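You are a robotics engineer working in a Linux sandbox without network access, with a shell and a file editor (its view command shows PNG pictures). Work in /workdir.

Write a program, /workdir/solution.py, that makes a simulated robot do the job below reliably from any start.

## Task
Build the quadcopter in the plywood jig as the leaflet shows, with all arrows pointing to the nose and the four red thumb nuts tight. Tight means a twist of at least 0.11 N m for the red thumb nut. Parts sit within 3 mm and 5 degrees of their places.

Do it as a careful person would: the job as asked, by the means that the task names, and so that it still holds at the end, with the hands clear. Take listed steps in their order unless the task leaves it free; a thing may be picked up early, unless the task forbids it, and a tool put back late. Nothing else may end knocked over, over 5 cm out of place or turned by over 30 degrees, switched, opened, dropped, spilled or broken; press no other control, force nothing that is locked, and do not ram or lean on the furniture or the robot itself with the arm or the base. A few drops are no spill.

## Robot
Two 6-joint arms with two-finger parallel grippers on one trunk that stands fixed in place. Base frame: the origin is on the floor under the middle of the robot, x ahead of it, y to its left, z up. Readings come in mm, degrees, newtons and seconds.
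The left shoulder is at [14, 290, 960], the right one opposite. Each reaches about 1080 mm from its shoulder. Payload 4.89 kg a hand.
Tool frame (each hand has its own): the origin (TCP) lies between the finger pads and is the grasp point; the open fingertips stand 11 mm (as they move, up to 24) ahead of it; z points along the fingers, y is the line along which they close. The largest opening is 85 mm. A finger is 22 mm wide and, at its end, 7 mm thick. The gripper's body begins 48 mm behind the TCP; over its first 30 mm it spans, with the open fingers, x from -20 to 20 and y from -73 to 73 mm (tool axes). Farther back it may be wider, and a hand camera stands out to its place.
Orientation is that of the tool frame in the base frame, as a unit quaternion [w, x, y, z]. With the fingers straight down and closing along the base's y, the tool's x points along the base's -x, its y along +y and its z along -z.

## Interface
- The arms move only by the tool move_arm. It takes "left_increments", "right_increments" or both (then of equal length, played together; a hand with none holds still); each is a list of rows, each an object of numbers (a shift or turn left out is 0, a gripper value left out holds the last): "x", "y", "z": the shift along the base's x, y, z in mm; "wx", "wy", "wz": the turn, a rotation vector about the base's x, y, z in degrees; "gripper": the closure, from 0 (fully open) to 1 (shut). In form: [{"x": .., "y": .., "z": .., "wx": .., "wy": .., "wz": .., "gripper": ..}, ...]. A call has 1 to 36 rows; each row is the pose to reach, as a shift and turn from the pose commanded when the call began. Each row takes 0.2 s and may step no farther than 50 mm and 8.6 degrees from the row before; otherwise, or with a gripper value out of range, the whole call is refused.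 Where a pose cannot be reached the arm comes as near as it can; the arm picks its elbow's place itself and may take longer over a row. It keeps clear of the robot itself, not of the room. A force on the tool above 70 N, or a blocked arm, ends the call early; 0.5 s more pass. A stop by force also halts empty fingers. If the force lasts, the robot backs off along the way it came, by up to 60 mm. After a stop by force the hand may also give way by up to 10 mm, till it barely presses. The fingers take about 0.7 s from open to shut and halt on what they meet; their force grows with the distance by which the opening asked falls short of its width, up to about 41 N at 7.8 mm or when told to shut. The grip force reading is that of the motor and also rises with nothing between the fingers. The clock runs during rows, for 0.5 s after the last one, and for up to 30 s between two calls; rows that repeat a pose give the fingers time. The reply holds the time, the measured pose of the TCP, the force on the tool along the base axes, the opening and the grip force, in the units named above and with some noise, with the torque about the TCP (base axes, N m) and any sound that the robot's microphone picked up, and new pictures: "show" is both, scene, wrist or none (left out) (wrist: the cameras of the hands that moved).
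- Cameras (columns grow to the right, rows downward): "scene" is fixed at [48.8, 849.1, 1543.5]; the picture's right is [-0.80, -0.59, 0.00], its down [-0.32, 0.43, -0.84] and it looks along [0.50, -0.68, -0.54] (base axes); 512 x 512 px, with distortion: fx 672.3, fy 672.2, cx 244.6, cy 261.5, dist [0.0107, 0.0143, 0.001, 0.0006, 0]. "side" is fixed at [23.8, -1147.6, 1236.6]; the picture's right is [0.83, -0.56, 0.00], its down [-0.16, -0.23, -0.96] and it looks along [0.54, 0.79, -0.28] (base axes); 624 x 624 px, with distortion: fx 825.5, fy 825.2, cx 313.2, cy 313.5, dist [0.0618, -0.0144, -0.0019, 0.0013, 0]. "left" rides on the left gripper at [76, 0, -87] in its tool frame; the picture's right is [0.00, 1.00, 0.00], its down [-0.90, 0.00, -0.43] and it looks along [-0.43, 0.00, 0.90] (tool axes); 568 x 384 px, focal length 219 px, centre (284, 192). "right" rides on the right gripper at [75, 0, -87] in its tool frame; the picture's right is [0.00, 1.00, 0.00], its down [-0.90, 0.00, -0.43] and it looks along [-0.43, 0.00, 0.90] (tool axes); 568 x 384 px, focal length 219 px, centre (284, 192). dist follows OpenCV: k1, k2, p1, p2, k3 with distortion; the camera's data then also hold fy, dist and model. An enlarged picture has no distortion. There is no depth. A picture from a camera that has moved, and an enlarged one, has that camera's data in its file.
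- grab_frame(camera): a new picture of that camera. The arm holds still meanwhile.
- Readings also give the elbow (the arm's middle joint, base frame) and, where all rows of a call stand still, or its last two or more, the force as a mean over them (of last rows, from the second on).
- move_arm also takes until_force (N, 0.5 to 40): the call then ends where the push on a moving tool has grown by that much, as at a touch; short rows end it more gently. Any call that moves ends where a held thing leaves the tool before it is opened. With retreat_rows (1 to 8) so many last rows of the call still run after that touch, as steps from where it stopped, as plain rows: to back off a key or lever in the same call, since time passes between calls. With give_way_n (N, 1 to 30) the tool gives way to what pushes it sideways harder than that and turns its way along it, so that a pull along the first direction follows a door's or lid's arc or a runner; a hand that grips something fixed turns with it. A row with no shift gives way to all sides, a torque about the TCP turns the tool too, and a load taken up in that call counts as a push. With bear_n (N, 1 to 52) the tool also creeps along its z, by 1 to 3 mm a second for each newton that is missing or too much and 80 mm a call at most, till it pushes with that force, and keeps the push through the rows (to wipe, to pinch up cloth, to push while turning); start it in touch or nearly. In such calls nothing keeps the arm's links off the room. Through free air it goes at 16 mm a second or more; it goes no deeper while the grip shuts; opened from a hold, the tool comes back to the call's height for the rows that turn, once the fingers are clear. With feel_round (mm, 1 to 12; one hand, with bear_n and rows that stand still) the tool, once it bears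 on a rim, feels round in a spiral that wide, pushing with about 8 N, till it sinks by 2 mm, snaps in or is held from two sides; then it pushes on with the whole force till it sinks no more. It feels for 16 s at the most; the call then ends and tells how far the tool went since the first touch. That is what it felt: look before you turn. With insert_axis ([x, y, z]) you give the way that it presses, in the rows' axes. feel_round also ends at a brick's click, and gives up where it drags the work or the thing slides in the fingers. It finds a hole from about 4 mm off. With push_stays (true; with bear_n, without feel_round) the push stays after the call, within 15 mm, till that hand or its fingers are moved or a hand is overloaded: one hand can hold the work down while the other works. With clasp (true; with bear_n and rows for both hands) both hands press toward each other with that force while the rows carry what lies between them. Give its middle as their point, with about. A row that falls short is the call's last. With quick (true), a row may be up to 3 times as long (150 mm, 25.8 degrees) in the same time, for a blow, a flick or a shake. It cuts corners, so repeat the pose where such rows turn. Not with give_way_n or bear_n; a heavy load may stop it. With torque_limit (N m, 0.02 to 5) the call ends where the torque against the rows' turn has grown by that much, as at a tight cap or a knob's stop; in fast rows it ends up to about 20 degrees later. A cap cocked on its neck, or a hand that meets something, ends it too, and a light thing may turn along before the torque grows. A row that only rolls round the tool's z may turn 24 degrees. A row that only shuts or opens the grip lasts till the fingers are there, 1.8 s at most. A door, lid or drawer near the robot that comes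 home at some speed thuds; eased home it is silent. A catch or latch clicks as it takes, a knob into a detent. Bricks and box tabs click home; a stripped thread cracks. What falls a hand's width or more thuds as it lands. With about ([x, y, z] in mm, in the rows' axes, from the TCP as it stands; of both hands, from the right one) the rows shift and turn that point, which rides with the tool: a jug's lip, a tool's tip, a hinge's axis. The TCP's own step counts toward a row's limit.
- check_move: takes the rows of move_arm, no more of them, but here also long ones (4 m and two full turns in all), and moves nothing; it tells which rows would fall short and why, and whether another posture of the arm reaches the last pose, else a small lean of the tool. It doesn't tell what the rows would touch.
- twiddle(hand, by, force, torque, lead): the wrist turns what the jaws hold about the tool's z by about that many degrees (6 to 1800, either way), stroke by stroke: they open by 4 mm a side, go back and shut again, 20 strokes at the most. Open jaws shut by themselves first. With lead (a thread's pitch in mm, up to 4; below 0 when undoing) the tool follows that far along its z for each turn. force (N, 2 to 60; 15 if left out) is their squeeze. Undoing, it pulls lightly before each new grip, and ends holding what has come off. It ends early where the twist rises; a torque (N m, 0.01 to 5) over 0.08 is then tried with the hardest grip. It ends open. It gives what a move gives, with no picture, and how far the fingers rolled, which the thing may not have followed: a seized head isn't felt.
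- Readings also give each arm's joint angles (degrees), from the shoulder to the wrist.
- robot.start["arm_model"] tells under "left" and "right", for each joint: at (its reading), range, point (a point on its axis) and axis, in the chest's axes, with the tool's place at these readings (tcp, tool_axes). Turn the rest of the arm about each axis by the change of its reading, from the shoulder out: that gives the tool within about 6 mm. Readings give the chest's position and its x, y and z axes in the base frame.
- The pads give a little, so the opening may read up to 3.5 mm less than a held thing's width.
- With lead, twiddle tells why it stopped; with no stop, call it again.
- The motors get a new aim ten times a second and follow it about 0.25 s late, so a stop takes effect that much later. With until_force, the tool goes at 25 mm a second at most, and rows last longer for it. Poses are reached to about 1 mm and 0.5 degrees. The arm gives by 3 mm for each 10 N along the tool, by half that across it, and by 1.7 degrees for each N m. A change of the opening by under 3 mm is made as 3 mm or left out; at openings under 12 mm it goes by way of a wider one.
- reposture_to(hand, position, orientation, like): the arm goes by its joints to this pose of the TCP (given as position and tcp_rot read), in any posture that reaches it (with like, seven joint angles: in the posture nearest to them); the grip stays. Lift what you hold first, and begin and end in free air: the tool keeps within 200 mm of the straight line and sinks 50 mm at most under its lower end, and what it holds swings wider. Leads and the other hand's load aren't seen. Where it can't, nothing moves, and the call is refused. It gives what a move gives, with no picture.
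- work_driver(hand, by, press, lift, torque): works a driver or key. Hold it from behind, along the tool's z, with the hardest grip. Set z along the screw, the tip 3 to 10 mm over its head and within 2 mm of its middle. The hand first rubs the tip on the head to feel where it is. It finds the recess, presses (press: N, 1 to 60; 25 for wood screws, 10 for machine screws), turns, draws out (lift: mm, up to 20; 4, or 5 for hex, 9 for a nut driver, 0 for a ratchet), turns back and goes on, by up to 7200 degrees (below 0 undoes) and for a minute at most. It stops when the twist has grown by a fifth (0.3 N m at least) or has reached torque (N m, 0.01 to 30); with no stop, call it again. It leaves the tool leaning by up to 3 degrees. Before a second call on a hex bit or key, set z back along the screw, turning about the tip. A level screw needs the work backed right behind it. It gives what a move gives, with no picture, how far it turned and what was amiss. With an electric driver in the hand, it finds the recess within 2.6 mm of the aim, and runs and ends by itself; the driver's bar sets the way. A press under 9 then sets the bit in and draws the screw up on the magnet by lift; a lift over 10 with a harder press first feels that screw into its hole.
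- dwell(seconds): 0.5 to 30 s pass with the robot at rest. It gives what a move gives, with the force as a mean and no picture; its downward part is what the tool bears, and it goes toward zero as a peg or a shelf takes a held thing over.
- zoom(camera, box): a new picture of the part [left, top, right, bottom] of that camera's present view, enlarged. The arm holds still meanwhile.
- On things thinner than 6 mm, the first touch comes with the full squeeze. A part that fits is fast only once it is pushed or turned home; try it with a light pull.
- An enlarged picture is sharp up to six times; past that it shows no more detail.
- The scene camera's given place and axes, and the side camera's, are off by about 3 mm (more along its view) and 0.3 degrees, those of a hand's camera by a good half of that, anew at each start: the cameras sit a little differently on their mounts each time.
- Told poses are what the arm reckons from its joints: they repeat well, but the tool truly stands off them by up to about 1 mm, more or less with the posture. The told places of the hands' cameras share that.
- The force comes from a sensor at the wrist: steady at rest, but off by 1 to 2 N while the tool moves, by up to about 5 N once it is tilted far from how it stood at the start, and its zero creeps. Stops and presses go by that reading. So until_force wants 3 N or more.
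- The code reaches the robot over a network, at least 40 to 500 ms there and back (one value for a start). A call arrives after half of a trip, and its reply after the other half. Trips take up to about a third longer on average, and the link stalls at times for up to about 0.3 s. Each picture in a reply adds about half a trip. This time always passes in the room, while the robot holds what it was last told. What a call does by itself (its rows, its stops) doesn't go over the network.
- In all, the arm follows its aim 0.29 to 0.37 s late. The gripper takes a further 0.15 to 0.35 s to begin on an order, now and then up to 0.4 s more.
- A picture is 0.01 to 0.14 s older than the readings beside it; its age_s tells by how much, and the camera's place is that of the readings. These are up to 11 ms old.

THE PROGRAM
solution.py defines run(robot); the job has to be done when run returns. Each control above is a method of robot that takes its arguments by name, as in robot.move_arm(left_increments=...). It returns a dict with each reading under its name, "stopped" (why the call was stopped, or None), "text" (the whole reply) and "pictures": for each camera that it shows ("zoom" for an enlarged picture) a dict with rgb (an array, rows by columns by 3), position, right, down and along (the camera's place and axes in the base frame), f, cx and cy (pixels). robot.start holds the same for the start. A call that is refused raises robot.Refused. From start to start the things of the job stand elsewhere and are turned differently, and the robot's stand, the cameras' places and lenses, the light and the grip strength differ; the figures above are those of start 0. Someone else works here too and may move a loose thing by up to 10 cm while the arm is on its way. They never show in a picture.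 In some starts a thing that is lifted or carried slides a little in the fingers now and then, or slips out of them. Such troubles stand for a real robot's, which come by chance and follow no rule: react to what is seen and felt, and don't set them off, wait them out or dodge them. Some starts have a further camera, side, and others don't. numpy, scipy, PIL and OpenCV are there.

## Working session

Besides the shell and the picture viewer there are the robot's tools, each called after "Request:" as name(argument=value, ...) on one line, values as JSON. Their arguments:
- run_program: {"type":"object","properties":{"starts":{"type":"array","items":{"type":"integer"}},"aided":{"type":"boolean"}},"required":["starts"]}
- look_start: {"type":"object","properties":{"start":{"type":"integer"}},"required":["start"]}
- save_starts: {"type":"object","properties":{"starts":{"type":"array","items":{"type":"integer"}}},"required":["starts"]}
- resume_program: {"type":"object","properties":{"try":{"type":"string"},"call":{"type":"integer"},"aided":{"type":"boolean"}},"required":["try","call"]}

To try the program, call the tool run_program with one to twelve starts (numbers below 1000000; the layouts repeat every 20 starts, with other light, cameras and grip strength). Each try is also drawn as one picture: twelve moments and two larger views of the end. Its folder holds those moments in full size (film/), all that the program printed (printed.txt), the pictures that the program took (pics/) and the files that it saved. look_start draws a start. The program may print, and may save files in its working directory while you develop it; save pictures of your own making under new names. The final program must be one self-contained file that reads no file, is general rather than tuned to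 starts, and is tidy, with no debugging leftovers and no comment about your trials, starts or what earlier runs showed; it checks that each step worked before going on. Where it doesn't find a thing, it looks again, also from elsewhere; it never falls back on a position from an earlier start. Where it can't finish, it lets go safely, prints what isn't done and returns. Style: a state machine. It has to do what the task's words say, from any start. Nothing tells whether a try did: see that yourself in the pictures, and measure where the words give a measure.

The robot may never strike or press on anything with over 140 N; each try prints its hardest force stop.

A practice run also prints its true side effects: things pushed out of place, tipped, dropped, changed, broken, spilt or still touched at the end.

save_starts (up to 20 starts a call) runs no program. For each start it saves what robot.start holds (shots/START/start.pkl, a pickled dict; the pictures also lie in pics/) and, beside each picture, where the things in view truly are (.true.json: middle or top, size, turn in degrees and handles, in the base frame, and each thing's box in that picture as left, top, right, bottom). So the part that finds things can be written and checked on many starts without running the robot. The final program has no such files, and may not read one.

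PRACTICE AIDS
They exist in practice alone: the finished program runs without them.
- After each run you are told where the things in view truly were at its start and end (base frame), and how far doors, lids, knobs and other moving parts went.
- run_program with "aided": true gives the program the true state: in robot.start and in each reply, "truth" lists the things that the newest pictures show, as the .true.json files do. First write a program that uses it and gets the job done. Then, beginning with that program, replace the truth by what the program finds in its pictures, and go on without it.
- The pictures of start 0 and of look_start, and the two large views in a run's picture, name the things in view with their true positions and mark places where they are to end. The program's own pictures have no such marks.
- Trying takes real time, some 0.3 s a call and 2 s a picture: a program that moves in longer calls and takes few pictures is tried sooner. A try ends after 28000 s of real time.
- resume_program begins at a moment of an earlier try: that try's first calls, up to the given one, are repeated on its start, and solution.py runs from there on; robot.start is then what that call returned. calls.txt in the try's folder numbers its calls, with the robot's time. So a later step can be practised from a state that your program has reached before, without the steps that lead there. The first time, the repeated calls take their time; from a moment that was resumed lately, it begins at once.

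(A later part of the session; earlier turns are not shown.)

```bash
cd /workdir; cat src/55_planning.py src/47_fallen.py
```

```text
# ---------------------------------------------------------------- choosing a hand and a grasp

SIDES = ("left", "right")
CARRY_HEIGHT = 75.0  # over the board, for the lowest point of the hand and its load
TWIDDLE_ROLL = 75.0  # leaves the wrist room for a stroke either way

# The fingers close across the part's x, turned by `yaw`, at `x` along it, with the camera
# toward its -x.  tips: how high over the part's underside the fingertips may end, best first.
# deeper: how much lower they go where the ground lets them.
Grip = namedtuple("Grip", "yaw x width tips cost deeper")


def grips(yaws, width, tips, x=0.0, cost=0.0, deeper=0.0):
    return [Grip(yaw, x, width, tips, cost, deeper) for yaw in yaws]


ARM_GRIPS = [Grip(yaw, way * x, 14.2, (0, 2), turned + outward, 3)
             for yaw, way, turned in ((0, 1, 0), (180, -1, 5)) for x, outward in ((81, 0), (111, 2.5))]
GRIPS = {
    "stud plate": grips(range(0, 360, 90), 68, (16,), x=32) + grips(range(0, 360, 90), 68, (16,), x=-32, cost=3),
    "orange arm": ARM_GRIPS, "blue arm": ARM_GRIPS,
    "speed controller": grips((0, 180), 42, (2.5,)),
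    "flight controller": grips(range(0, 360, 90), 39, (2,)),
    "video transmitter": grips((0, 180), 32, (4.5,)),
    "camera pod": grips((0, 180), 35, (9, 15)),
    "spacer": grips([0], 12, (9, 16, 21)),
    "battery deck": grips([0], 46, (1.5,), deeper=6),
    "thumb nut": grips([0], 15.5, (4.5,))}
TILTS = (0, 10, -10, 20, -20, 30, -30, 40, -40, 47, -47)

OPENINGS = ((14, 0), (7, 1.5))  # how much wider than the part the fingers come down, and the cost of that

# A part that no grip suits is pinched from any side, at a point and along one of its axes, to be set down anew.
Pinch = namedtuple("Pinch", "point axis width deeper", defaults=[2.0])
ARM_PINCHES = [Pinch((150, 0, 20), "x", 32)] + [Pinch((x, 0, 3.5), *way) for x in (81, 111) for way in (("y", 14.2), ("z", 8))]
PINCHES = {
    "stud plate": [Pinch((x, 0, 1), "y", width) for x, width in ((0, 46), (-60, 46), (63, 36))],
    "orange arm": ARM_PINCHES, "blue arm": ARM_PINCHES,
    "speed controller": [Pinch((x, 0, 5), "y", 42) for x in (-10, 0, 10)] + [Pinch((-5, 0, 5), "x", 52)],
    "flight controller": [Pinch((0, 0, z), axis, 39) for axis in "xy" for z in (2, 4.5)],
    "video transmitter": [Pinch((0, 0, 6), "y", 32), Pinch((3, 0, 6), "z", 13)] + [Pinch((0, y, 6), "x", 28) for y in (-11, 11)],
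    "camera pod": [Pinch((0, 0, 14), "y", 35), Pinch((5.5, 0, 12), "x", 33), Pinch((0, 0, 12), "z", 24.5)],
    "spacer": [Pinch((0, 0, z), "y", 12) for z in (15, 21, 26)] + [Pinch((0, 0, 15), "z", 30)],
    "battery deck": [Pinch((x, 0, 1), "y", 46) for x in (-60, 0, 60)],
    "thumb nut": [Pinch((0, 0, z), "y", 15.5) for z in (4, 7.5, 11)] + [Pinch((0, 0, 6), "z", 12)]}
PAD_POINTS = [(0, 9), (0, 4), (4, 6), (-4, 6), (7.3, 3.6), (-7.3, 3.6)]  # across the pad, and back from its tip

# start, goal: the part's poses, in the variants of its symmetry that suit the grasp.
Plan = namedtuple("Plan", "cost side grasp start goal")


class Grasp:
    """A way to hold a part.  pose: the tool's in the part's frame.  opening: that of the fingers on their way down."""

    def __init__(self, cost, grip, pose, opening, tilt):
        self.cost, self.grip, self.pose, self.opening, self.tilt = cost, grip, pose, opening, tilt
        self.width, self.is_pinch = grip.width, isinstance(grip, Pinch)

    def clears(self, itself):
        return itself.gap(self.pose, hand_solid(self.opening, self.opening)) > 2


@functools.cache
def grasps(kind):
    """All ways to hold a part for fitting it, best first."""
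    itself, found = Obstacle(np.eye(4), part_solid(kind)), []
    for grip, tilt, (slack, tightness) in itertools.product(GRIPS[kind], TILTS, OPENINGS):
        for rank, tips in enumerate(grip.tips):
            lowest_corner = np.array([6 * np.clip(tilt / 30, -1, 1), 0, -FINGER_WIDTH / 2 * abs(np.sin(np.radians(tilt)))])
            pose = (turn(z=grip.yaw) @ shift(*([grip.x, 0, tips] - lowest_corner)) @ turn(y=tilt)
                    @ FINGERS_DOWN @ shift(z=-fingertip_lead(grip.width)))
            cost = grip.cost + 1.5 * rank + tightness + 2 * bool(tilt) + 0.6 * (tilt / 10) ** 2
            found.append(Grasp(cost, grip, pose, grip.width + slack, tilt))
    return sorted((grasp for grasp in found if grasp.clears(itself)), key=lambda grasp: grasp.cost)


@functools.cache
def pinches(kind):
    """All ways to hold a part for setting it down, best first."""
    itself, found = Obstacle(np.eye(4), part_solid(kind)), []
    onto_axis = {"x": turn(z=90), "y": np.eye(4), "z": turn(x=90)}
    for pinch, flip, tilt, (across, back), (slack, tightness) in itertools.product(
            PINCHES[kind], (0, 180), range(-165, 181, 15), PAD_POINTS, OPENINGS):
        pose = (shift(*pinch.point) @ onto_axis[pinch.axis] @ turn(z=flip) @ turn(y=tilt)
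                @ FINGERS_DOWN @ shift(across, 0, back - fingertip_lead(pinch.width)))
        found.append(Grasp(tightness + 0.2 * (abs(across) + 9 - back), pinch, pose, pinch.width + slack, tilt))
    return sorted((grasp for grasp in found if grasp.clears(itself)), key=lambda grasp: grasp.cost)


def variants(kind, pose):
    """The poses in which a part looks and fits the same."""
    turns = range(0, 360, 15) if MODELS[kind].round else (0, 180) if kind == "battery deck" else (0,)
    return [pose @ turn(z=angle) for angle in turns]


def best_site(kind, side, sites, grasp, obstacles, bound=np.inf, full_roll=FULL_ROLL):
    """The cheapest (cost, pose), below a bound, among (cost, pose) sites of a part held by a grasp."""
    reachable = []
    for cost, pose in sites:
        tool = pose @ grasp.pose
        slope, down = abs(tool[2, 1]), -tool[2, 2]
        if slope < 0.5 and down > 0.42:
            lift = BOARD_LEVEL + CARRY_HEIGHT + 7 - apply(pose, part_solid(kind).corners)[:, 2].min()
            cost += 8 * slope + 10 * (1 - down) ** 2 + max(strain(side, tool, full_roll), strain(side, shift(z=lift) @ tool))
            reachable.append((cost, pose, tool))
    best = (np.inf, None)
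    for cost, pose, tool in sorted(reachable, key=lambda site: site[0]):
        if cost >= min(bound, best[0] - 0.3):
            break
        cost += crowding(tool, hand_solid(grasp.width, grasp.opening), obstacles)
        if cost < best[0]:
            best = (cost, pose)
    return best


class Transfers:
    """The ways to carry a part away from a pose with one hand.  prejudice(side, grasp) is a further cost."""

    def __init__(self, kind, start, obstacles, prejudice=lambda side, grasp: 0):
        self.kind, self.obstacles, self.prejudice = kind, obstacles, prejudice
        ends = (start, start @ END_FOR_END) if kind == "spacer" else (start,)
        starts = [(0, pose) for end in ends for pose in variants(kind, end)]
        self.pick = functools.cache(lambda side, grasp: best_site(kind, side, starts, grasp, obstacles))

    def best(self, choices, goals, screw_on=False):
        """The best Plan with one of these grasps to one of the (cost, pose) goals, or None."""
        goals = [(cost, variant) for cost, pose in goals for variant in variants(self.kind, pose)]
        best = Plan(60.0, None, None, None, None)
        for grasp, side in itertools.product(choices, SIDES):
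            cost = grasp.cost + self.prejudice(side, grasp)
            if cost >= best.cost or (screw_on and grasp.tilt):
                continue
            pick_cost, pick = self.pick(side, grasp)
            cost += pick_cost
            if cost < best.cost:
                goal_cost, goal = best_site(self.kind, side, goals, grasp, self.obstacles, best.cost - cost,
                                            TWIDDLE_ROLL if screw_on else FULL_ROLL)
                if cost + goal_cost < best.cost:
                    best = Plan(cost + goal_cost, side, grasp, pick, goal)
        return best if best.side else None
# ---------------------------------------------------------------- finding a part that has fallen

# Points spread evenly over a part's surface, about its heart: the middle of its first lump.
# shown: for each of the DIRECTIONS, which points the part itself leaves in view.
Skin = namedtuple("Skin", "heart points normals colours shown")
DIRECTIONS = Rotation.random(400, random_state=0).apply(UP)


@functools.cache
def skin_of(kind, count):
    lumps = MODELS[kind].lumps
    hulls = [ConvexHull(lump.corners) for lump in lumps]
    faces = [(hull.points[face], plane[:3], lump.colour)
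             for hull, lump in zip(hulls, lumps) for face, plane in zip(hull.simplices, hull.equations)]
    triangles, normals, colours = map(np.array, zip(*faces))
    areas = np.cumsum(np.linalg.norm(np.cross(*(triangles[:, 1:] - triangles[:, :1]).swapaxes(0, 1)), axis=1))
    index = np.arange(count) + 0.5
    face = np.searchsorted(areas, index * areas[-1] / count)
    a, b = np.sqrt(index * 0.7548777 % 1), index * 0.5698403 % 1
    points = np.einsum("nk,nkd->nd", np.c_[1 - a, a * (1 - b), a * b], triangles[face])
    normals, shown = normals[face], np.ones((len(DIRECTIONS), count), bool)
    for hull in hulls:
        planes = np.unique(hull.equations.round(6), axis=0)
        heights = np.c_[points + 0.05 * normals, np.ones(count)] @ planes.T
        for row, slopes in zip(shown, DIRECTIONS @ planes[:, :3].T):
            crossings = -heights / slopes
            row &= crossings[:, slopes < 0].max(1, initial=0) > crossings[:, slopes > 0].min(1)
    heart, outer = lumps[0].corners.mean(0), shown.any(0)
    return Skin(heart, points[outer] - heart, normals[outer], colours[face][outer], shown[:, outer])


def painting(view, layers, margin=0):
    """A picture of (label, points) layers: each one's convex hull, grown by a margin in mm, over those before."""
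    image = np.zeros(view.rgb.shape[:2], np.uint8)
    for label, points in layers:
        depths = view.depth(points)
        if depths.min() > 10:
            hull = cv2.convexHull(np.rint(view.project(points)).astype(np.int32))
            cv2.fillConvexPoly(image, hull, label)
            cv2.polylines(image, [hull], True, label, int(2 * margin * view.focal / depths.mean()) + 1)
    return image


class Evidence:
    """What a view says for and against a part's colours, pixel by pixel.

    A colour that the known (pose, lumps) things account for says nothing.
    """

    def __init__(self, kind, view, known):
        self.kind, self.view, shades = kind, view, Colours(view)
        self.layer = {name: k for k, name in enumerate(dict.fromkeys(lump.colour for lump in MODELS[kind].lumps))}
        layers = [(1 + self.layer.get(lump.colour, -1), apply(pose, lump.corners)) for pose, lumps in known for lump in lumps]
        labels = painting(view, sorted(layers, key=lambda layer: layer[1][:, 2].max()), margin=1.5)
        self.pro = np.array([shades.free * shades[name] * (labels != 1 + k) for name, k in self.layer.items()])
        self.con = np.array([shades.free * (1 - shades[name]) for name in self.layer])

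    def scale(self, point):
        """Pixels for each mm at a point."""
        return self.view.focal / max(self.view.depth(point), 50)

    def spottiness(self, points, radius):
        """How much more of the part's main colour shows at points than around them."""
        sigma = radius * self.scale(points.mean((0, 1)))
        inner, outer = (cv2.GaussianBlur(self.pro[0], (0, 0), factor * sigma) for factor in (0.5, 1.5))
        pixels = self.view.project(points)
        return sample(inner - outer, pixels), self.view.contains(pixels)

    def weigh(self, skin, rotations, hearts, blur):
        """For each pose, the sum of the evidence under the part's skin, and the most that it could be."""
        view, (rows, columns), middle = self.view, self.pro.shape[1:], hearts.mean(0)
        sigma = max(blur * self.scale(middle), 0.3)
        maps = np.concatenate([cv2.GaussianBlur(image, (0, 0), sigma) for image in self.pro - self.con])
        offsets = hearts - view.eye
        to_eye = -np.einsum("kd,kde->ke", unit(offsets), rotations)
        x, y, z = np.float32((view.camera[:3, :3].T @ rotations) @ skin.points.T + (offsets @ view.camera[:3, :3])[:, :, None]).swapaxes(0, 1)
        z = np.maximum(z, 10)
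        u, v = (float(centre) + view.focal * side / z for centre, side in zip(view.centre, (x, y)))
        facing = np.maximum(to_eye @ skin.normals.T, 0)
        areas = facing * (view.depth(middle) / z) ** 2 * skin.shown[np.argmax(to_eye @ DIRECTIONS.T, axis=1)]
        areas *= (u > 0) & (u < columns - 1) & (v > 0) & (v < rows - 1)
        if self.kind == "spacer":  # where it mirrors the ground it has the ground's colour
            areas *= ramp(2 * facing * (rotations[:, 2] @ skin.normals.T) + unit(offsets)[:, 2:], -0.4, 0.1)
        layers = np.array([rows * self.layer[name] for name in skin.colours], np.float32)
        return (areas * cv2.remap(maps, u, v + layers, cv2.INTER_LINEAR)).sum(1), areas.sum(1)

    def overlap(self, pose):
        """How many pixels of the main colour lie on the part, and how many just beside it."""
        layers = [(1, apply(pose, lump.corners)) for lump in MODELS[self.kind].lumps]
        inside, near, around = (painting(self.view, layers, margin) for margin in (0, 1.5, 6))
        return np.array([(self.pro[0] * inside).sum(), (self.pro[0] * (around - near)).sum()])


def likely_places(kind, evidence, middle, reach, level, allowed, most):
    """Where the part's heart may be, in a square of the bench.  allowed(points) rules places out."""
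    radius = np.sort(np.ptp(MODELS[kind].lumps[0].corners, axis=0))[1] / 2
    xs, ys = (middle[k] + np.arange(-reach, reach, 3.0) for k in (0, 1))
    grid = np.stack(np.meshgrid(xs, ys, level + np.arange(7, 75, 6), indexing="ij"), -1)
    values, seen = zip(*(each.spottiness(grid.reshape(len(xs), -1, 3), radius) for each in evidence))
    values = (np.sum(np.multiply(values, seen), 0) / np.maximum(np.sum(seen, 0), 1)).reshape(grid.shape[:3])
    values *= allowed(grid) * (1 - (grid[..., 2] - level) / 300)
    places = []
    while len(places) < most and values.max() > 0.1:
        places.append(grid[np.unravel_index(np.argmax(values), values.shape)])
        values[np.linalg.norm(grid[..., :2] - places[-1][:2], axis=-1) < 2 * radius + 8] = 0
    return places


def attitude_score(kind, evidence, pose):
    """How well the views show the part at a pose (0 to 1)."""
    skin = skin_of(kind, 2000)
    total, bound = np.sum([each.weigh(skin, pose[None, :3, :3], apply(pose, [skin.heart]), 0.3) for each in evidence], axis=0)[:, 0]
    on_it, beside_it = sum(each.overlap(pose) for each in evidence)
    return float(max(total, 0) / max(bound, 1) * on_it / (on_it + 2 * beside_it + 1))


def find_attitude(kind, evidence, heart, level):
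    """The Match of a part that lies anyhow with its heart near a place, and nowhere below a level.

    Random attitudes climb by random steps of falling size, and ever fewer of them are kept.
    """
    rotations = Rotation.random(400 if MODELS[kind].round else 6000, random_state=0).as_matrix()
    hearts, rng = np.tile(heart, (len(rotations), 1)), np.random.default_rng(0)
    for stride, rounds, children, keep, count in ((3, 1, 1, 200, 400), (2.5, 2, 12, 60, 400), (2, 4, 24, 24, 400),
                                                  (1.2, 5, 24, 10, 800), (0.6, 5, 30, 4, 2000), (0.3, 5, 40, 2, 2000)):
        skin = skin_of(kind, count)
        levers = np.sqrt((skin.points ** 2).sum(1).mean() - (skin.points ** 2).mean(0))
        for _ in range(rounds):
            shape = (len(hearts), children, 6)
            steps = stride * rng.normal(size=shape) * rng.choice([0, 0, 0.5, 1, 3], shape)
            steps[:, 0] = 0
            hearts = (hearts[:, None] + steps[..., :3] @ rotations.swapaxes(1, 2)).reshape(-1, 3)
            rotations = np.repeat(rotations, children, 0) @ Rotation.from_rotvec(steps[..., 3:].reshape(-1, 3) / levers).as_matrix()
            totals, bounds = np.sum([each.weigh(skin, rotations, hearts, 0.7 * stride) for each in evidence], axis=0)
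            sunk = np.maximum(level - 1 - hearts[:, 2] - (rotations[:, 2] @ skin.points.T).min(1), 0)
            merits = (totals - 0.03 * sunk * bounds).reshape(shape[:2])
            best = (merits.argmax(1) + children * np.arange(len(merits)))[np.argsort(-merits.max(1))[:keep]]
            rotations, hearts = rotations[best], hearts[best]
    pose = shift(*hearts[0])
    pose[:3, :3] = rotations[0]
    pose = pose @ shift(*-skin.heart)
    if kind == "spacer" and lean(pose) > 90:
        pose = pose @ END_FOR_END
    if MODELS[kind].round:  # with its y level
        pose = pose @ turn(z=np.degrees(np.arctan2(pose[2, 1], pose[2, 0])))
    return Match(attitude_score(kind, evidence, pose), pose)


def polish(kind, pose, views, bodies):
    """The Fit of the edges of a part that is about upright.  It is taken to be level unless the edges say otherwise."""
    top = MODELS[kind].lumps[0].corners
    pivot = shift(*top.mean(0)[:2], top[:, 2].max())
    edges, start = moved(MODELS[kind].edges, inverse(pivot)), pose @ pivot
    fits = []
    for guess, freedom in ((level_pose(*place(start), heading(start)), 0.1), (start, 5)):
        for variant in (np.eye(4), inverse(pivot) @ turn(z=180) @ pivot)[:1 + (kind in NEARLY_SYMMETRIC)]:
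            fit = fit_edges(edges, guess @ variant, views, (2, 2, 2, freedom, freedom, 4), (3, 2, 1.5, 1, 0.6, 0.4), bodies)
            fits.append((fit.support - 0.012 * freedom, fit._replace(pose=fit.pose @ inverse(pivot))))
    return max(fits, key=lambda pair: pair[0])[1]
```

```bash
cd /workdir; cat src/10_geometry.py src/20_shapes.py src/50_room.py
```

```text
"""Build the quadcopter in its jig.

Lengths are in mm and angles in degrees.  A pose is a 4x4 matrix.  Each part has its own
frame: origin on its underside, x toward the nose (for an arm: toward the motor), z up.
"""
import functools
import itertools
from collections import Counter, namedtuple

import cv2
import numpy as np
from scipy.spatial import ConvexHull
from scipy.spatial.transform import Rotation

# ---------------------------------------------------------------- poses

UP = np.array([0.0, 0.0, 1.0])


def shift(x=0.0, y=0.0, z=0.0):
    pose = np.eye(4)
    pose[:3, 3] = x, y, z
    return pose


def turn(x=0.0, y=0.0, z=0.0):
    """The pose that turns by the rotation vector (x, y, z)."""
    pose = np.eye(4)
    pose[:3, :3] = Rotation.from_rotvec([x, y, z], degrees=True).as_matrix()
    return pose


def level_pose(x, y, z, yaw):
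    return shift(x, y, z) @ turn(z=yaw)


def inverse(pose):
    return np.linalg.inv(pose)


def apply(pose, points):
    return np.asarray(points, float) @ pose[:3, :3].T + pose[:3, 3]


def place(pose):
    return pose[:3, 3]


def rotation_vector(pose):
    return Rotation.from_matrix(pose[:3, :3]).as_rotvec(degrees=True)


def nudged(pose, step):
    """The pose shifted by step[:3] and turned about its own origin by step[3:]."""
    result = turn(*step[3:]) @ pose
    result[:3, 3] = place(pose) + step[:3]
    return result


def difference(pose, origin):
    """The step for which nudged(origin, step) is pose."""
    return np.r_[place(pose) - place(origin), rotation_vector(pose @ inverse(origin))]


def heading(pose):
    return np.degrees(np.arctan2(pose[1, 0], pose[0, 0]))


def lean(pose):
    """The angle between the pose's z and the vertical."""
    return np.degrees(np.arccos(np.clip(pose[2, 2], -1, 1)))


def wrap(angle):
    return (angle + 180) % 360 - 180


def unit(vectors):
    vectors = np.asarray(vectors, float)
    return vectors / np.maximum(np.linalg.norm(vectors, axis=-1, keepdims=True), 1e-9)


def norm(vector):
    return float(np.linalg.norm(vector))

# ---------------------------------------------------------------- shapes

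COLOUR = {name: np.array(rgb, float) for name, rgb in {
    "black": (25, 26, 30), "grey": (95, 95, 102), "white": (200, 200, 200),
    "ground": (140, 140, 110), "wood": (165, 130, 85), "orange": (205, 95, 30),
    "blue": (35, 80, 165), "yellow": (200, 165, 30), "gold": (175, 130, 35),
    "purple": (75, 35, 115), "green": (25, 100, 45), "red": (165, 25, 25),
    "bench": (120, 150, 130), "paper": (190, 160, 170)}.items()}

Edges = namedtuple("Edges", "points tangents walls contrast slants")
# A convex piece of one colour.
Lump = namedtuple("Lump", "colour corners")
# From where an edge counts: a range of the sine of the angle at which its wall shows.
ALWAYS, WALL_HIDDEN, WALL_IN_VIEW = (-1.0, 1.0), (-1.0, 0.1), (0.3, 1.0)


def arc(x, y, radius, start=0, end=360):
    angles = np.radians(np.linspace(start, end, max(4, int(abs(end - start) / 12))))
    return [(x + radius * np.cos(a), y + radius * np.sin(a)) for a in angles]


def rectangle(x0, x1, y0, y1):
    return [(x1, y0), (x1, y1), (x0, y1), (x0, y0), (x1, y0)]


def rounded(x, y, radius):
    """A rectangle about the origin with half sides x and y and round corners."""
    a, b = x - radius, y - radius
    return mirrored(arc(a, b, radius, 0, 90) + arc(-a, b, radius, 90, 180))


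def arrow(tail, neck, tip, shaft, head):
    return mirrored([(tip, 0), (neck, head), (neck, shaft), (tail, shaft)])


def mirrored(left_half):
    """A closed outline from its left half, which runs from the nose to the tail."""
    return left_half + [(x, -y) for x, y in reversed(left_half)] + left_half[:1]


def corners(x, y):
    return [(x, y), (-x, y), (-x, -y), (x, -y)]


def outline(path, z, inner, outer, wall=0.0, step=1.5, slants=ALWAYS):
    """Edge samples along a path at height z with the colour `inner` to its left.

    `outer` may name several colours.  With the same colour on both sides, any step in colour
    counts.  `wall` is how far the inner colour runs down the side, for silhouettes.
    """
    path = np.array(path, float)
    legs = np.diff(path, axis=0)
    lengths = np.linalg.norm(legs, axis=1)
    path, legs, lengths = path[:-1][lengths > 1e-6], legs[lengths > 1e-6], lengths[lengths > 1e-6]
    ends = np.cumsum(lengths)
    count = max(int(round(ends[-1] / step)), 2 if len(legs) == 1 else 12)
    along = (np.arange(count) + 0.5) * ends[-1] / count
    leg = np.searchsorted(ends, along)
    tangents = unit(legs[leg])
    points = path[leg] + tangents * (along - ends[leg] + lengths[leg])[:, None]
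    contrast = unit(sum(unit(COLOUR[inner] - COLOUR[name]) for name in outer.split()))
    return Edges(np.c_[points, np.full(count, z)], np.c_[tangents, np.zeros(count)], np.full(count, float(wall)),
                 np.tile(contrast, (count, 1)), np.tile(slants, (count, 1)))


def hole(x, y, radius, z, around, within, wall=0.0):
    return outline(arc(x, y, radius, 360, 0), z, around, within, wall, step=1.0)


def flanks(left_path, z, inner, outer, wall=0.0):
    """An open outline on the left side, running tailward, and its mirror image."""
    right_path = [(x, -y) for x, y in reversed(left_path)]
    return joined([outline(path, z, inner, outer, wall) for path in (left_path, right_path)])


def moved(edges, pose):
    return edges._replace(points=apply(pose, edges.points), tangents=edges.tangents @ pose[:3, :3].T)


def joined(pieces):
    return Edges(*(np.concatenate(column) for column in zip(*pieces)))


def spots(xs, ys, z):
    """A grid of points at height z, mirrored to both sides."""
    return np.array([(x, side * y, z) for x in xs for y in ys for side in (1, -1)], float)


def ring_spots(x, radius, z):
    return np.array([(a, b, z) for a, b in arc(x, 0, radius)[::3]])


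def block(x0, x1, y0, y1, z0, z1):
    return [[x0, y0, z0], [x1, y1, z1]]


def column(x, y, radius, z0, z1):
    return block(x - radius, x + radius, y - radius, y + radius, z0, z1)


def drum(x, y, radius, z0, z1):
    """Two crossed blocks that enclose an upright cylinder more closely than one."""
    return [block(x - a, x + a, y - b, y + b, z0, z1) for a, b in itertools.permutations((radius, 0.71 * radius))]


def corner_points(blocks):
    return np.array([point for low, high in np.asarray(blocks, float) for point in itertools.product(*zip(low, high))])


def slab(colour, *bounds):
    return Lump(colour, corner_points([block(*bounds)]))


def rod(colour, start, end, radius, end_radius=None):
    ring = np.array(arc(0, 0, 1, 0, 348)[::2]) @ np.linalg.svd([np.subtract(end, start)])[2][1:]
    return Lump(colour, np.r_[start + radius * ring, end + (end_radius or radius) * ring])


def hidden(eye, points, bodies):
    """Which points a body hides from the eye.  A body is (pose, blocks)."""
    result = np.zeros(len(points), bool)
    for pose, blocks in bodies:
        local = inverse(pose)
        start = apply(local, eye)
        rays = apply(local, points) - start
        rays[np.abs(rays) < 1e-9] = 1e-9
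        crossings = (np.asarray(blocks)[:, :, None, :] - start) / rays
        enter, leave = crossings.min(1).max(2), crossings.max(1).min(2)
        short_of_point = 1 - 0.5 / np.linalg.norm(rays, axis=1)
        result |= ((enter < leave) & (enter < short_of_point) & (leave > 0)).any(0)
    return result

# ---------------------------------------------------------------- reach

ARM_BASE = {"left": np.array([60.0, 420.0, 960.0]), "right": np.array([60.0, -420.0, 960.0])}
WRIST_OFFSET = {"left": -134.0, "right": 134.0}
HAND_LENGTH, WRIST_LINK = 242.0, 100.0
LEAST_STRETCH, EASY_STRETCH, FULL_STRETCH, FULL_ROLL = 200.0, 770.0, 815.5, 168.0
LOWEST_FOREARM = BOARD_LEVEL + 100

# stretch: from the shoulder to the forearm's end.  height: of that end.  roll: the last joint's angle.
Posture = namedtuple("Posture", "stretch height roll")


def wrist_frame(side, point, axis):
    """The wrist's pose with the TCP at a point and the fingers along an axis: the tool's axes at no roll."""
    wrist = point - HAND_LENGTH * axis
    x, y = (wrist - ARM_BASE[side])[:2]
    azimuth = np.arctan2(y, x) - np.arcsin(np.clip(WRIST_OFFSET[side] / np.hypot(x, y), -1, 1))
    inward = unit(np.cross([-np.sin(azimuth), np.cos(azimuth), 0], axis))
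    frame = shift(*wrist)
    frame[:3, :3] = np.c_[inward, np.cross(axis, inward), axis]
    return frame


def posture(side, tool):
    wrist = wrist_frame(side, place(tool), tool[:3, 2])
    end = apply(wrist, [WRIST_LINK, 0, 0])
    stretch = np.sqrt(max(norm(end - ARM_BASE[side]) ** 2 - WRIST_OFFSET[side] ** 2, 0))
    return Posture(stretch, end[2], -heading(inverse(wrist) @ tool))


def tool_pose(side, point, axis, roll):
    return wrist_frame(side, point, axis) @ shift(z=HAND_LENGTH) @ turn(z=-roll)


def strain(side, tool, full_roll=FULL_ROLL):
    """0 for a pose that the arm takes with ease, more toward its limits and infinite beyond."""
    stretch, height, roll = posture(side, tool)
    if not LEAST_STRETCH < stretch < FULL_STRETCH or height < LOWEST_FOREARM or abs(roll) > full_roll:
        return np.inf
    reaching = max(0, (stretch - EASY_STRETCH) / (FULL_STRETCH - EASY_STRETCH))
    return 4 * reaching ** 2 + 8 * reaching ** 12 + (roll / full_roll) ** 4


def line(side, start, end, pace, turn_pace=7.0):
    """Poses from one tool pose on to another, in steps, rolling the way that the wrist can."""
    rolls = posture(side, start).roll, posture(side, end).roll
    angle = max(norm(rotation_vector(end @ inverse(start))), abs(rolls[1] - rolls[0]))
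    count = int(max(norm(place(end) - place(start)) / pace, angle / turn_pace)) + 1
    while True:
        poses = [tool_pose(side, (1 - s) * place(start) + s * place(end), unit((1 - s) * start[:3, 2] + s * end[:3, 2]),
                           (1 - s) * rolls[0] + s * rolls[1]) for s in np.linspace(0, 1, count + 1)]
        if all(norm(difference(b, a)[3:]) < turn_pace + 1 for a, b in zip(poses, poses[1:])):
            return poses[1:]
        count += 1 + count // 4


# ---------------------------------------------------------------- clearance

TOUCHING, AMPLE_GAP = 0.5, 9.0


def edge_points(blocks, step=3.0):
    """Points along the edges of blocks."""
    points = []
    for low, high in np.asarray(blocks, float):
        for axis in range(3):
            ticks = list(zip(low, high))
            ticks[axis] = np.linspace(low[axis], high[axis], int((high[axis] - low[axis]) / step) + 2)
            points += itertools.product(*ticks)
    return np.array(points)


def distance(points, blocks):
    """The least distance from points to blocks, below 0 inside."""
    if not len(points) or not len(blocks):
        return np.inf
    excess = np.maximum(blocks[:, None, 0] - points, points - blocks[:, None, 1])
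    return (np.sqrt((np.maximum(excess, 0) ** 2).sum(2)) + np.minimum(excess.max(2), 0)).min()


class Solid:
    """Blocks in their own frame."""

    def __init__(self, blocks):
        self.blocks = np.asarray(blocks, float)
        self.corners = corner_points(blocks)
        self.low, self.high = self.corners.min(0), self.corners.max(0)

    def edges(self):
        return edge_points(self.blocks)


@functools.cache
def part_solid(kind):
    return Solid(MODELS[kind].blocks)


@functools.cache
def hand_solid(narrow, wide):
    """The room that the hand takes while the fingers move between two openings."""
    both = np.array([gripper_blocks(narrow), gripper_blocks(wide)])
    return Solid([*np.stack([both[:, :, 0].min(0), both[:, :, 1].max(0)], 1), *HAND_BLOCKS])


class Obstacle:
    """A solid at a pose, or with no solid just points."""

    def __init__(self, pose, solid=None, points=None):
        self.inward, self.solid = inverse(pose), solid
        self.points = apply(pose, solid.edges if solid else points)

    def gap(self, pose, solid):
        """The distance to a solid at a pose: exact up to AMPLE_GAP, and at most that."""
        points = (self.points - place(pose)) @ pose[:3, :3]
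        near = ((points > solid.low - AMPLE_GAP) & (points < solid.high + AMPLE_GAP)).all(1)
        gap = min(AMPLE_GAP, distance(points[near], solid.blocks))
        return min(gap, distance(apply(self.inward @ pose, solid.corners), self.solid.blocks)) if self.solid else gap


def crowding(pose, solid, obstacles):
    """0 for a solid with ample room, more as things come near and infinite where it touches one."""
    total = 0.0
    for obstacle in obstacles:
        gap = obstacle.gap(pose, solid)
        if gap < TOUCHING:
            return np.inf
        total += 6 * (1 - gap / AMPLE_GAP) ** 3
    return total
```

```bash
cd /workdir; cat dev/footer.py dev/exp_collect.py dev/exp_drop.py dev/plan.py dev/core.py dev/t58.py dev/sum.sh dev/dbg.sh; sed -n 1,40p dev/t39.py
```

```text
# ================= development only =================
import pickle as _pk, sys as _sys, time as _time, traceback as _tb, re as _re, resource as _res
np.set_printoptions(precision=2, suppress=True, linewidth=200)
_LOG = dict(views=[], fits=[], truth=[], states=[])
_CUR = dict(b=None, t=0, n=0, state='', start=None)
_F = []
def _p(*a):
    if not _F: _F.append(open('debug.txt', 'w'))
    print(f"[{_CUR['n']:3d} {_CUR['t']:4.0f}]", *a, file=_F[0], flush=True)
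class _Robot:
    def __init__(s, r): s._r = r; s.start = r.start; s.Refused = r.Refused
    def __getattr__(s, name):
        f = getattr(s._r, name)
        def call(**kw):
            try: rep = f(**kw)
            except s.Refused as e: _p('REFUSED', name, str(e)[:300]); raise
            _CUR['n'] += 1; _CUR['t'] = rep.get('t', _CUR['t']); _CUR['rep'] = rep
            if 'truth' in rep: _LOG['truth'].append((_CUR['n'], rep['truth']))
            h = _CUR['b'].hand.side; opts = {k: v for k, v in kw.items() if 'increments' not in k}
            txt = rep['text']
            if name == 'twiddle' or (name == 'move_arm' and (opts or rep['stopped'])) or name == 'dwell':
                _p('   ', name, opts, 'pos', rep[h + '_position'], 'F', rep[h + '_force'], 'T', rep[h + '_ft_torque'], 'w', rep[h + '_width'], '|', (rep['stopped'] or '')[:(18 if 'as was asked' in (rep['stopped'] or '') else 300)], len(kw.get(h + '_increments', [])))
            lines = [l for l in txt.split('\n') if not l.startswith(('t:', 'left_', 'right_', 'chest', 'left joints', 'right joints')) and l != rep['stopped']]
            if name != 'zoom' and lines: _p('      text', ' / '.join(lines)[:400])
            if name == 'twiddle' and 'fingers rolled' not in rep:
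                _p('NOKEY', list(rep)); rep['fingers rolled'] = float(_re.search(r'rolled: (-?[\d.]+)', txt).group(1))
            return rep
        return call
_view = Hand.view
def _hview(self, box):
    v = _view(self, box); v.n = len(_LOG['views'])
    _LOG['views'].append(dict(jpg=cv2.imencode('.png', v.rgb)[1], camera=v.camera, tool=v.tool, focal=v.focal, centre=v.centre, fingers=v.fingers, call=_CUR['n'], state=_CUR['state'], side=self.side))
    return v
Hand.view = _hview
def _note(who, pieces, start, f, spread=None, kw={}, extra=''):
    d = difference(f.pose, start)
    _p(f"    fit#{len(_LOG['fits'])} {who} v{sorted({getattr(v, 'n', -1) for v, _, _ in pieces})} sup {f.support:.2f} n {f.count} d", d, 'at', place(f.pose), extra)
    _LOG['fits'].append(dict(who=who, pieces=[(getattr(v, 'n', -1), tuple(e), b) for v, e, b in pieces], start=start, pose=f.pose, spread=spread, kw=kw, kind=getattr(_CUR['b'].part, 'kind', None)))
_fit = fit_pieces
def fit_pieces(pieces, pose, spread, reaches, *a, **k):
    f = _fit(pieces, pose, spread, reaches, *a, **k)
    fr = _sys._getframe(1); names = []
    while fr and len(names) < 5: names.append(fr.f_code.co_name); fr = fr.f_back
    who = next(n for n in names if n not in ('fit_edges', '<genexpr>', '<listcomp>'))
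    if who in ('approach', 'measure_work', 'find_jig'): _note(who, pieces, pose, f, spread, k)
    return f
_track = track_held
def track_held(model, view, held):
    f, mv = _track(model, view, held); p = shift(*apply(inverse(held), [0, 0, 15]))
    _note('measure_held', [(view, model.edges, ())], view.tool @ held, f._replace(pose=view.tool @ f.pose), extra=f'MOVED {difference(f.pose @ p, held @ p)[[0, 2, 4]]}' if mv else '')
    return f, mv
_guides = measure_on_guides
def measure_on_guides(model, view, seated, rise, bodies):
    f = _guides(model, view, seated, rise, bodies); _note('check', [(view, model.edges, bodies)], seated, f); return f
_refine = refine
def refine(kind, pose, colours):
    m = _refine(kind, pose, colours)
    if _CUR['state'] == 'approach': _note('refine', [(colours[0].view, MODELS[kind].edges, ())], pose, Fit(m.pose, m.score, 0))
    return m
_stock = Bench.take_stock
def _st(self, sightings, views):
    _stock(self, sightings, views)
    _p('    stock: missing', dict(self.missing()), 'weak', [(p.kind, round(p.score, 2), self.local(p.middle).round().tolist()) for p in self.loose if p.score < .62], 'v', [v.n for v in views])
Bench.take_stock = _st
_short = Builder.short
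def _sh(self):
    if _CUR.get('short') != _CUR['n']: _p('    SHORT', self.part.kind, difference(self.hand.pose @ self.held, self.goal()), 'rise', round(self.seat.rise, 1))
    _CUR['short'] = _CUR['n']; return _short(self)
Builder.short = _sh
def _wrap(name):
    f = getattr(Builder, name)
    def g(self, *a):
        _CUR['state'] = name
        if name == 'choose':
            b = self.bench
            _LOG['states'].append(dict(call=_CUR['n'], jig=b.jig, plate=b.plate, leaflet=b.leaflet, trays=b.trays, loose=[(p.kind, p.pose, p.score) for p in b.loose],
                 fitted=[SEATS.index(s) for s in b.fitted], mounts={h: v.mount for h, v in self.hands.items()}, side=self.hand.side, parked=set(self.parked)))
            if len(b.fitted) >= _STOP: return self.finish
        elif name == 'approach':
            q = self.plan; _p('==', self.part.kind, 'to', place(self.seat.pose) if self.seat else f'spot {self.bench.local(place(q.goal)).round()}', q.side, 'tilt', q.grasp.tilt, 'open', q.grasp.opening, f'cost {q.cost:.1f} score {self.part.score:.2f}', self.bench.local(self.part.middle).round())
        else: _p(name, *a)
        r = f(self, *a)
        if name == 'grasp': _p('    width', self.hand.opening)
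        return r
    g.__name__ = name
    setattr(Builder, name, g)
def run(robot):
    for n in _STATE_NAMES.split():
        if hasattr(Builder, n): _wrap(n)
    b = _CUR['b'] = Builder(_Robot(robot)); t0 = _time.time()
    m = _re.search(r'start(\d+)', __import__('os').getcwd()); _CUR['start'] = int(m.group(1)) if m else None; _p('START', _CUR['start'], __import__('os').getcwd())
    try:
        if _RESUME:
            st = [s for s in _pk.load(open(_RESUME[0], 'rb'))['states'] if s['call'] == _RESUME[1]][-1]
            B = b.bench = Bench(st['jig']); B.plate, B.leaflet, B.trays = st['plate'], st['leaflet'], st['trays']
            B.loose = [Part(*x) for x in st['loose']]; B.fitted = [SEATS[i] for i in st['fitted']]
            for h in b.hands: b.hands[h].mount = st['mounts'][h]
            b.hand = b.hands[st['side']]; b.parked = st['parked']; b.find_jig = b.choose; _CUR['n'] = _RESUME[1]
        b.run()
    except Exception: print(_tb.format_exc()[-600:]); _p(_tb.format_exc())
    _pk.dump(_LOG, open('log.pkl', 'wb'))
    _p('END fitted', len(b.bench.fitted) if b.bench else None, 'real', round(_time.time() - t0), 'cpu', round(_time.process_time()), 'MB', _res.getrusage(0).ru_maxrss // 1024)

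_DROPCFG = dict(chance={'stud plate': .5, 'orange arm': .4, 'blue arm': .4}, default=1.0, skip=True)

#TEMP injected drops.  _DROP: kind -> chance; _SKIP: don't recover, only record
import random as _rnd
_INJ = dict(row=None, rng=None, done=set(), n=0)
_DROPCFG = globals().get('_DROPCFG') or dict(chance={}, default=1.0, skip=True)
_lift0 = Builder.lift
def _lift(self):
    if _INJ['rng'] is None: _INJ['rng'] = _rnd.Random((_CUR['start'] or 0) * 7 + 1)
    r = _INJ['rng']; _INJ['row'] = None; key = len(self.bench.fitted)
    if key not in _INJ['done'] and self.seat and r.random() < _DROPCFG['chance'].get(self.part.kind, _DROPCFG['default']):
        far = norm(difference(self.plan.goal, self.plan.start)[:2])
        _INJ['row'] = r.randint(2, 8 + int(far / 17)); 
    _INJ['done'].add(key)
    return _lift0(self)
Builder.lift = _lift
_play0 = Hand.play
def _play(self, poses, opening=None, **o):
    k = _INJ['row']
    if k is None or not self.held_width: return _play0(self, poses, opening, **o)
    if o: _INJ['row'] = None; return _play0(self, poses, opening, **o)
    if k >= len(poses): _INJ['row'] -= len(poses); return _play0(self, poses, opening, **o)
    _INJ['row'] = None; poses = (list(poses) + [poses[-1]] * 3)[:k + 3]
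    rows = [dict(zip(("x", "y", "z", "wx", "wy", "wz"), difference(p, self.aim).round(3).tolist())) for p in poses[:36]]
    rows[min(k, len(rows) - 1)]['gripper'] = float(np.clip(1 - (self.held_width + 7) / 85, 0, 1))
    rep = self.note(self.robot.move_arm(**{f"{self.side}_increments": rows})); self.lose_track()
    _p('INJECT', _CUR['b'].part.kind, 'hand', place(self.pose)); _INJ['n'] += 1; _INJ['just'] = True
    raise Dropped
Hand.play = _play
def _landed(self, tag):
    names = {'stud plate': 'stud plate', 'orange arm': 'orange motor arm', 'blue arm': 'blue motor arm', 'spacer': 'frame spacer', 'thumb nut': 'red thumb nut'}
    T = _CUR['rep'].get('truth', []); old = _INJ.get('known', {})
    for t in T:
        if t['name'] == names.get(self.part.kind, self.part.kind): _p('   ', tag, t['name'], t['centre'], 'jig', self.bench.local(t['centre']).round(), 'yaw', t['yaw'], 'tilt', t['tilt'], t['foot_top_z'], 'dist', round(norm((np.array(t['centre']) - self.part.middle)[:2])))
_recover0 = Builder.recover
def _recover(self):
    nxt = _recover0(self)
    if not _DROPCFG['skip'] or 'arm' in self.part.kind or 'plate' in self.part.kind or not self.seat: return nxt
    x, y, _ = np.clip(self.bench.local(self.part.middle), [-230, -330, 0], [140, 370, 0])
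    self.robot.dwell(seconds=2)
    views = self.scan(self.hand.side, x, y, 320); _p('    SCAN', [v.n for v in views]); _landed(self, 'LANDED')
    names = {'spacer': 'frame spacer', 'thumb nut': 'red thumb nut'}; kn = [p.middle for p in self.bench.loose if p is not self.part]
    T = [t for t in _CUR['rep'].get('truth', []) if t['name'] == names.get(self.part.kind, self.part.kind) and all(norm(np.array(t['centre']) - q) > 8 for q in kn + _INJ.setdefault('gone', []))]
    if T:
        t = min(T, key=lambda t: norm((np.array(t['centre']) - self.part.middle)[:2])); c = np.array(t['centre']); _INJ['gone'].append(c)
        _p('    DROPPED', self.part.kind, c, 'jig', self.bench.local(c).round(), 'yaw', t['yaw'], 'tilt', t['tilt'], t['foot_top_z'], 'dist', round(norm((c - self.part.middle)[:2])))
        if self.bench.on_bench(c) and c[2] > 700:
            for hgt, dyaw in ((200, 0), (150, 40)):
                tool = self.raised(overlook(self.hand.side, c, heading(self.bench.jig) + 180 + dyaw, hgt))
                if strain(self.hand.side, tool) < 4 and not crowding(tool, hand_solid(85, 85), self.bench.obstacles()):
                    self.travel(tool); v = self.hand.look(np.array([c]), margin=75 if 'deck' in t['name'] else 45); _p('    CLOSE', v.n)
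    else: _p('    DROPPED', self.part.kind, 'not in view')
    self.bench.loose.remove(self.part); self.bench.fitted.append(self.seat); self.tries.clear()
    return self.choose
Builder.recover = _recover
from t39 import *
from multiprocessing import Pool
cv2.setNumThreads(1)
def simulate(B):
    out=''; side='left'; n=0; ok=True
    while B.next_seats():
        m=B.next_move(lambda s,g:1.0*(s!=side)); n+=1
        if not m or n>26:
            seat=B.next_seats()[0]; ps=[p for p in B.loose if p.kind==seat.kind]; ok&=not ps
            out+=f' !!{seat.kind}{[B.local(p.middle).round().tolist() for p in ps]}'; B.fitted.append(seat)
            if ps: B.loose.remove(ps[0])
            continue
        q=m.plan; side=q.side
        if q.cost>9 or not m.seat: out+=f" {''.join(w[0] for w in m.part.kind.split())}:{'' if m.seat else '~'}{q.side[0].upper()}{q.grasp.tilt or ''}/{q.cost:.0f}"
        if m.seat: B.loose.remove(m.part); B.fitted.append(m.seat)
        else: m.part.pose=q.goal; out+=str(B.local(m.part.middle)[:2].round().astype(int).tolist()).replace(' ','')
    return ok,out
def one(s):
    t0=time.time(); ok,out=simulate(bench_of(pickle.load(open(f'/workdir/dev/b/{s}.pkl','rb'))))
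    return f'{s}:{out}  [{time.time()-t0:.0f}s]'
if __name__=='__main__':
    for o in Pool(2).imap(one,sys.argv[1:] or list(range(20))+['018_start24']): print(o,flush=True)
import glob,pickle,sys,time
sys.path.insert(0,'/workdir/dev'); sys.path.insert(0,'/workdir')
for _f in sorted(glob.glob('/workdir/src/*.py')): exec(compile(open(_f).read(),_f,'exec'))
np.set_printoptions(precision=2, suppress=True, linewidth=170)
from mont import mont
from truth_list import truth
def log(s):
    return pickle.load(open(glob.glob(f'/workdir/runs/00[89]_start{s}/log.pkl')[0],'rb'))
def mount_from(c): 
    m=turn(*c[3:])@CAMERA; m[:3,3]=place(CAMERA)+c[:3]; return m
def draw(view,edges,pose,bodies=(),im=None,reach=0.4,k=1):
    im=cv2.resize((255*(view.rgb/255.)**0.75).astype(np.uint8),None,fx=k,fy=k,interpolation=cv2.INTER_CUBIC) if im is None else im
    l,_,n,w=match_edges(view,edges,pose,reach,bodies)
    if len(l):
        P=apply(pose,l); e=abs(((P-view.eye)*n).sum(1))
        for p,ok in zip((view.project(P)+.5)*k-.5,(w>.2)&(e<.25)):
            cv2.circle(im,(int(p[0]*16),int(p[1]*16)),14,(0,255,0) if ok else (255,0,255),-1,cv2.LINE_AA,4)
    return im
JIGS={0:(785,-20,180),1:(785,130,180),2:(785,130,180),3:(785,130,180),4:(785,-20,180),5:(785,30,180),6:(715,176,135),7:(835,130,180),8:(785,-20,180),9:(785,80,180),10:(785,80,180),11:(785,130,180),12:(835,-20,180),13:(785,80,180),14:(785,80,180),15:(712,179,135),16:(785,30,180),17:(785,30,180),18:(785,80,180),19:(835,80,180)}
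MT=pickle.load(open('/workdir/dev/mounts.pkl','rb'))
NAME={'stud plate':'stud plate','orange motor arm':'orange arm','blue motor arm':'blue arm','speed controller':'speed controller','flight controller':'flight controller','video transmitter':'video transmitter','camera pod':'camera pod','frame spacer':'spacer','battery deck':'battery deck','red thumb nut':'thumb nut'}
CENTRE={'stud plate':(0,0,24.5),'orange arm':(90.8,0,14.6),'blue arm':(90.8,0,14.6),'speed controller':(-5.3,0,5.3),'flight controller':(0,0,4.5),'video transmitter':(-17.5,0,15.6),'camera pod':(5.5,0,12.3),'spacer':(0,0,15),'battery deck':(0,0,2.5),'thumb nut':(0,0,6)}
def true_pose(t):
    k=NAME[t['name']]
    return k,level_pose(*t['centre'],t['yaw']-(0 if 'arm' in k else 90))@shift(*(-np.array(CENTRE[k])))
def survey(s): return [View(l['pic'],MT[s,l['hand']],85) for l in log(s) if l['name']=='survey']
from lg import *
import re
def known_of(st,kind,near):
    K=[(st['jig'],JIG.lumps)]+[(st['plate']@SEATS[i].pose,MODELS[SEATS[i].kind].lumps) for i in st['fitted'] if i<5]
    return K
def paint(view,kind,pose):
    im=(255*(view.rgb/255.)**.75).astype(np.uint8)
    for l in MODELS[kind].lumps:
        h=cv2.convexHull((view.project(apply(pose,l.corners))*16).astype(np.int32)); cv2.polylines(im,[h],True,(0,255,0),1,cv2.LINE_AA,4)
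    return im
def cases(run):
    out=[]; cur=None
    for l in open(glob.glob(f'/workdir/runs/{run}*/debug.txt')[0]):
        if 'SCAN' in l: cur=dict(scan=eval(l.split('SCAN')[1]),close=[]); 
        elif 'DROPPED' in l:
            m=re.search(r'DROPPED (.*?) \[(.*?)\].*yaw (\S+) tilt (\S+)',l)
            if m: cur.update(kind=m[1],c=np.array(m[2].split(),float),yaw=float(m[3]),tilt=float(m[4])); out.append(cur)
        elif 'CLOSE' in l: cur['close'].append(int(l.split()[-1]))
    return out
if __name__=='__main__':
  for run in sys.argv[1:]:
    L=load(run); ims=[]
    for c in cases(run):
        if not c['close']: continue
        V=[L['V'][i] for i in c['close']+c['scan']]; st=[s for s in L['states'] if s['call']<=V[0].call][-1]; kind=c['kind']
        V=[v for v in V if v.contains(v.project(c['c']),10)][:3]
        t=time.time(); ev=[Evidence(kind,v,known_of(st,kind,c['c'])) for v in V]; level=st['jig'][2,3]-12
        P=likely_places(kind,ev,c['c'][:2]-45,c['c'][:2]+45,level,2); t1=time.time()
        M=[find_attitude(kind,ev,p,level) for p in P]
        if not M: print(kind,'none'); continue
        m=max(M,key=lambda m:m.score)
        print(f"{kind:18s} nv {len(V)} sc {[round(x.score,2) for x in M]} err",apply(m.pose,CENTRE[kind])-c['c'],f"lean {lean(m.pose):.0f} true {c['tilt']} t {t1-t:.1f} {time.time()-t1:.1f}",'seed',P[0]-apply(m.pose,skin_of(kind,300).heart))
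        ims.append(paint(V[0],kind,m.pose))
    mont([cv2.resize(i,None,fx=.75,fy=.75,interpolation=cv2.INTER_AREA) for i in ims],4,f'/workdir/v/f{run[-2:]}.png')
#!/bin/bash
# what was unusual in the runs of a batch
for d in /workdir/runs/$1*; do echo "--- $(basename $d)"; python3 - $d <<'P'
import sys,re
try: L=open(sys.argv[1]+'/debug.txt').read().split('\n')
except Exception: L=[]
kind=''; n=0; out=[]; mv=[]
for l in L:
    t=l[:10].replace(' ','/',0)
    if '] ==' in l: kind=l.split('== ')[1].split(' to')[0]; spot='spot' in l; out+=[f'{t} relay {l[13:120]}'] if spot else []
    elif 'MOVED' in l: mv.append(kind.split()[-1]+re.sub(r'\s+',' ',l.split('MOVED')[1]).replace('[ ','['))
    elif 'SHORT' in l:
        z=float(l.split('[')[2].split(']')[0].split()[2])
        if z>(6 if 'nut' in l else 2.2) or z<(3.3 if 'nut' in l else -1.5): out.append(f'{t} short {kind} {z}')
    elif re.search(r'\] (recover|search_|put_back|back_off|give_up|REFUSED|NOKEY|END|Traceback)|Error|bear_n|out of reach|heard|sound',l): out.append(f'{t} ({kind}) '+re.sub(r'\s+',' ',l[10:])[:230])
    elif 'stock' in l and 'missing {} weak []' not in l: out.append(re.sub(r'\s+',' ',l)[:200])
print('\n'.join(out)); 
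if mv: print('  slides:',' '.join(mv))
P
done
#!/bin/bash
# condensed debug log of a run
grep -v -E "fit#.*approach v\[[0-9]+\] |\] (grasp|lift|align|insert|release|check)$" /workdir/runs/$1*/debug.txt | cut -c1-${2:-220} | sed 's/move_arm {.until_force.: /feel /; s/measure_//; s/  */ /g; s/\[ /[/g'
from lg import *
def bench_of(st):
    B=Bench(st['jig']); B.plate,B.leaflet,B.trays=st['plate'],st['leaflet'],st['trays']
    B.loose=[Part(*x) for x in st['loose']]; B.fitted=[SEATS[i] for i in st["fitted"]]; return B
if __name__=='__main__':
  L=pickle.load(open('/workdir/runs/018_start24/log.pkl','rb')); B=bench_of(L['states'][-1])
  p=[p for p in B.loose if p.kind=='orange arm'][0]; seat=B.open_seats()[0]; print(place(p.pose),heading(p.pose),heading(B.plate@seat.pose))
  for g in grasps('orange arm')[:14]:
    print(g.tilt,g.opening,round(g.cost,1),[(np.round(posture(s,P@g.pose)).tolist(),round(crowding(P@g.pose,hand_solid(g.width,g.opening),B.obstacles(but=p)),1)) for s in SIDES for P in (p.pose,B.plate@seat.pose)])
  for s in (22,25):
    L=pickle.load(open(f'/workdir/runs/018_start{s}/log.pkl','rb')); last={}
    for n,T in L['truth']:
        for t in T:
            if t['name'] in('flight controller','video transmitter'):
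                if t['name'] in last and last[t['name']]!=t['centre'] and t['centre'][2]<757: print(s,n,t['name'],last[t['name']],t['centre'])
                last[t['name']]=t['centre']
```

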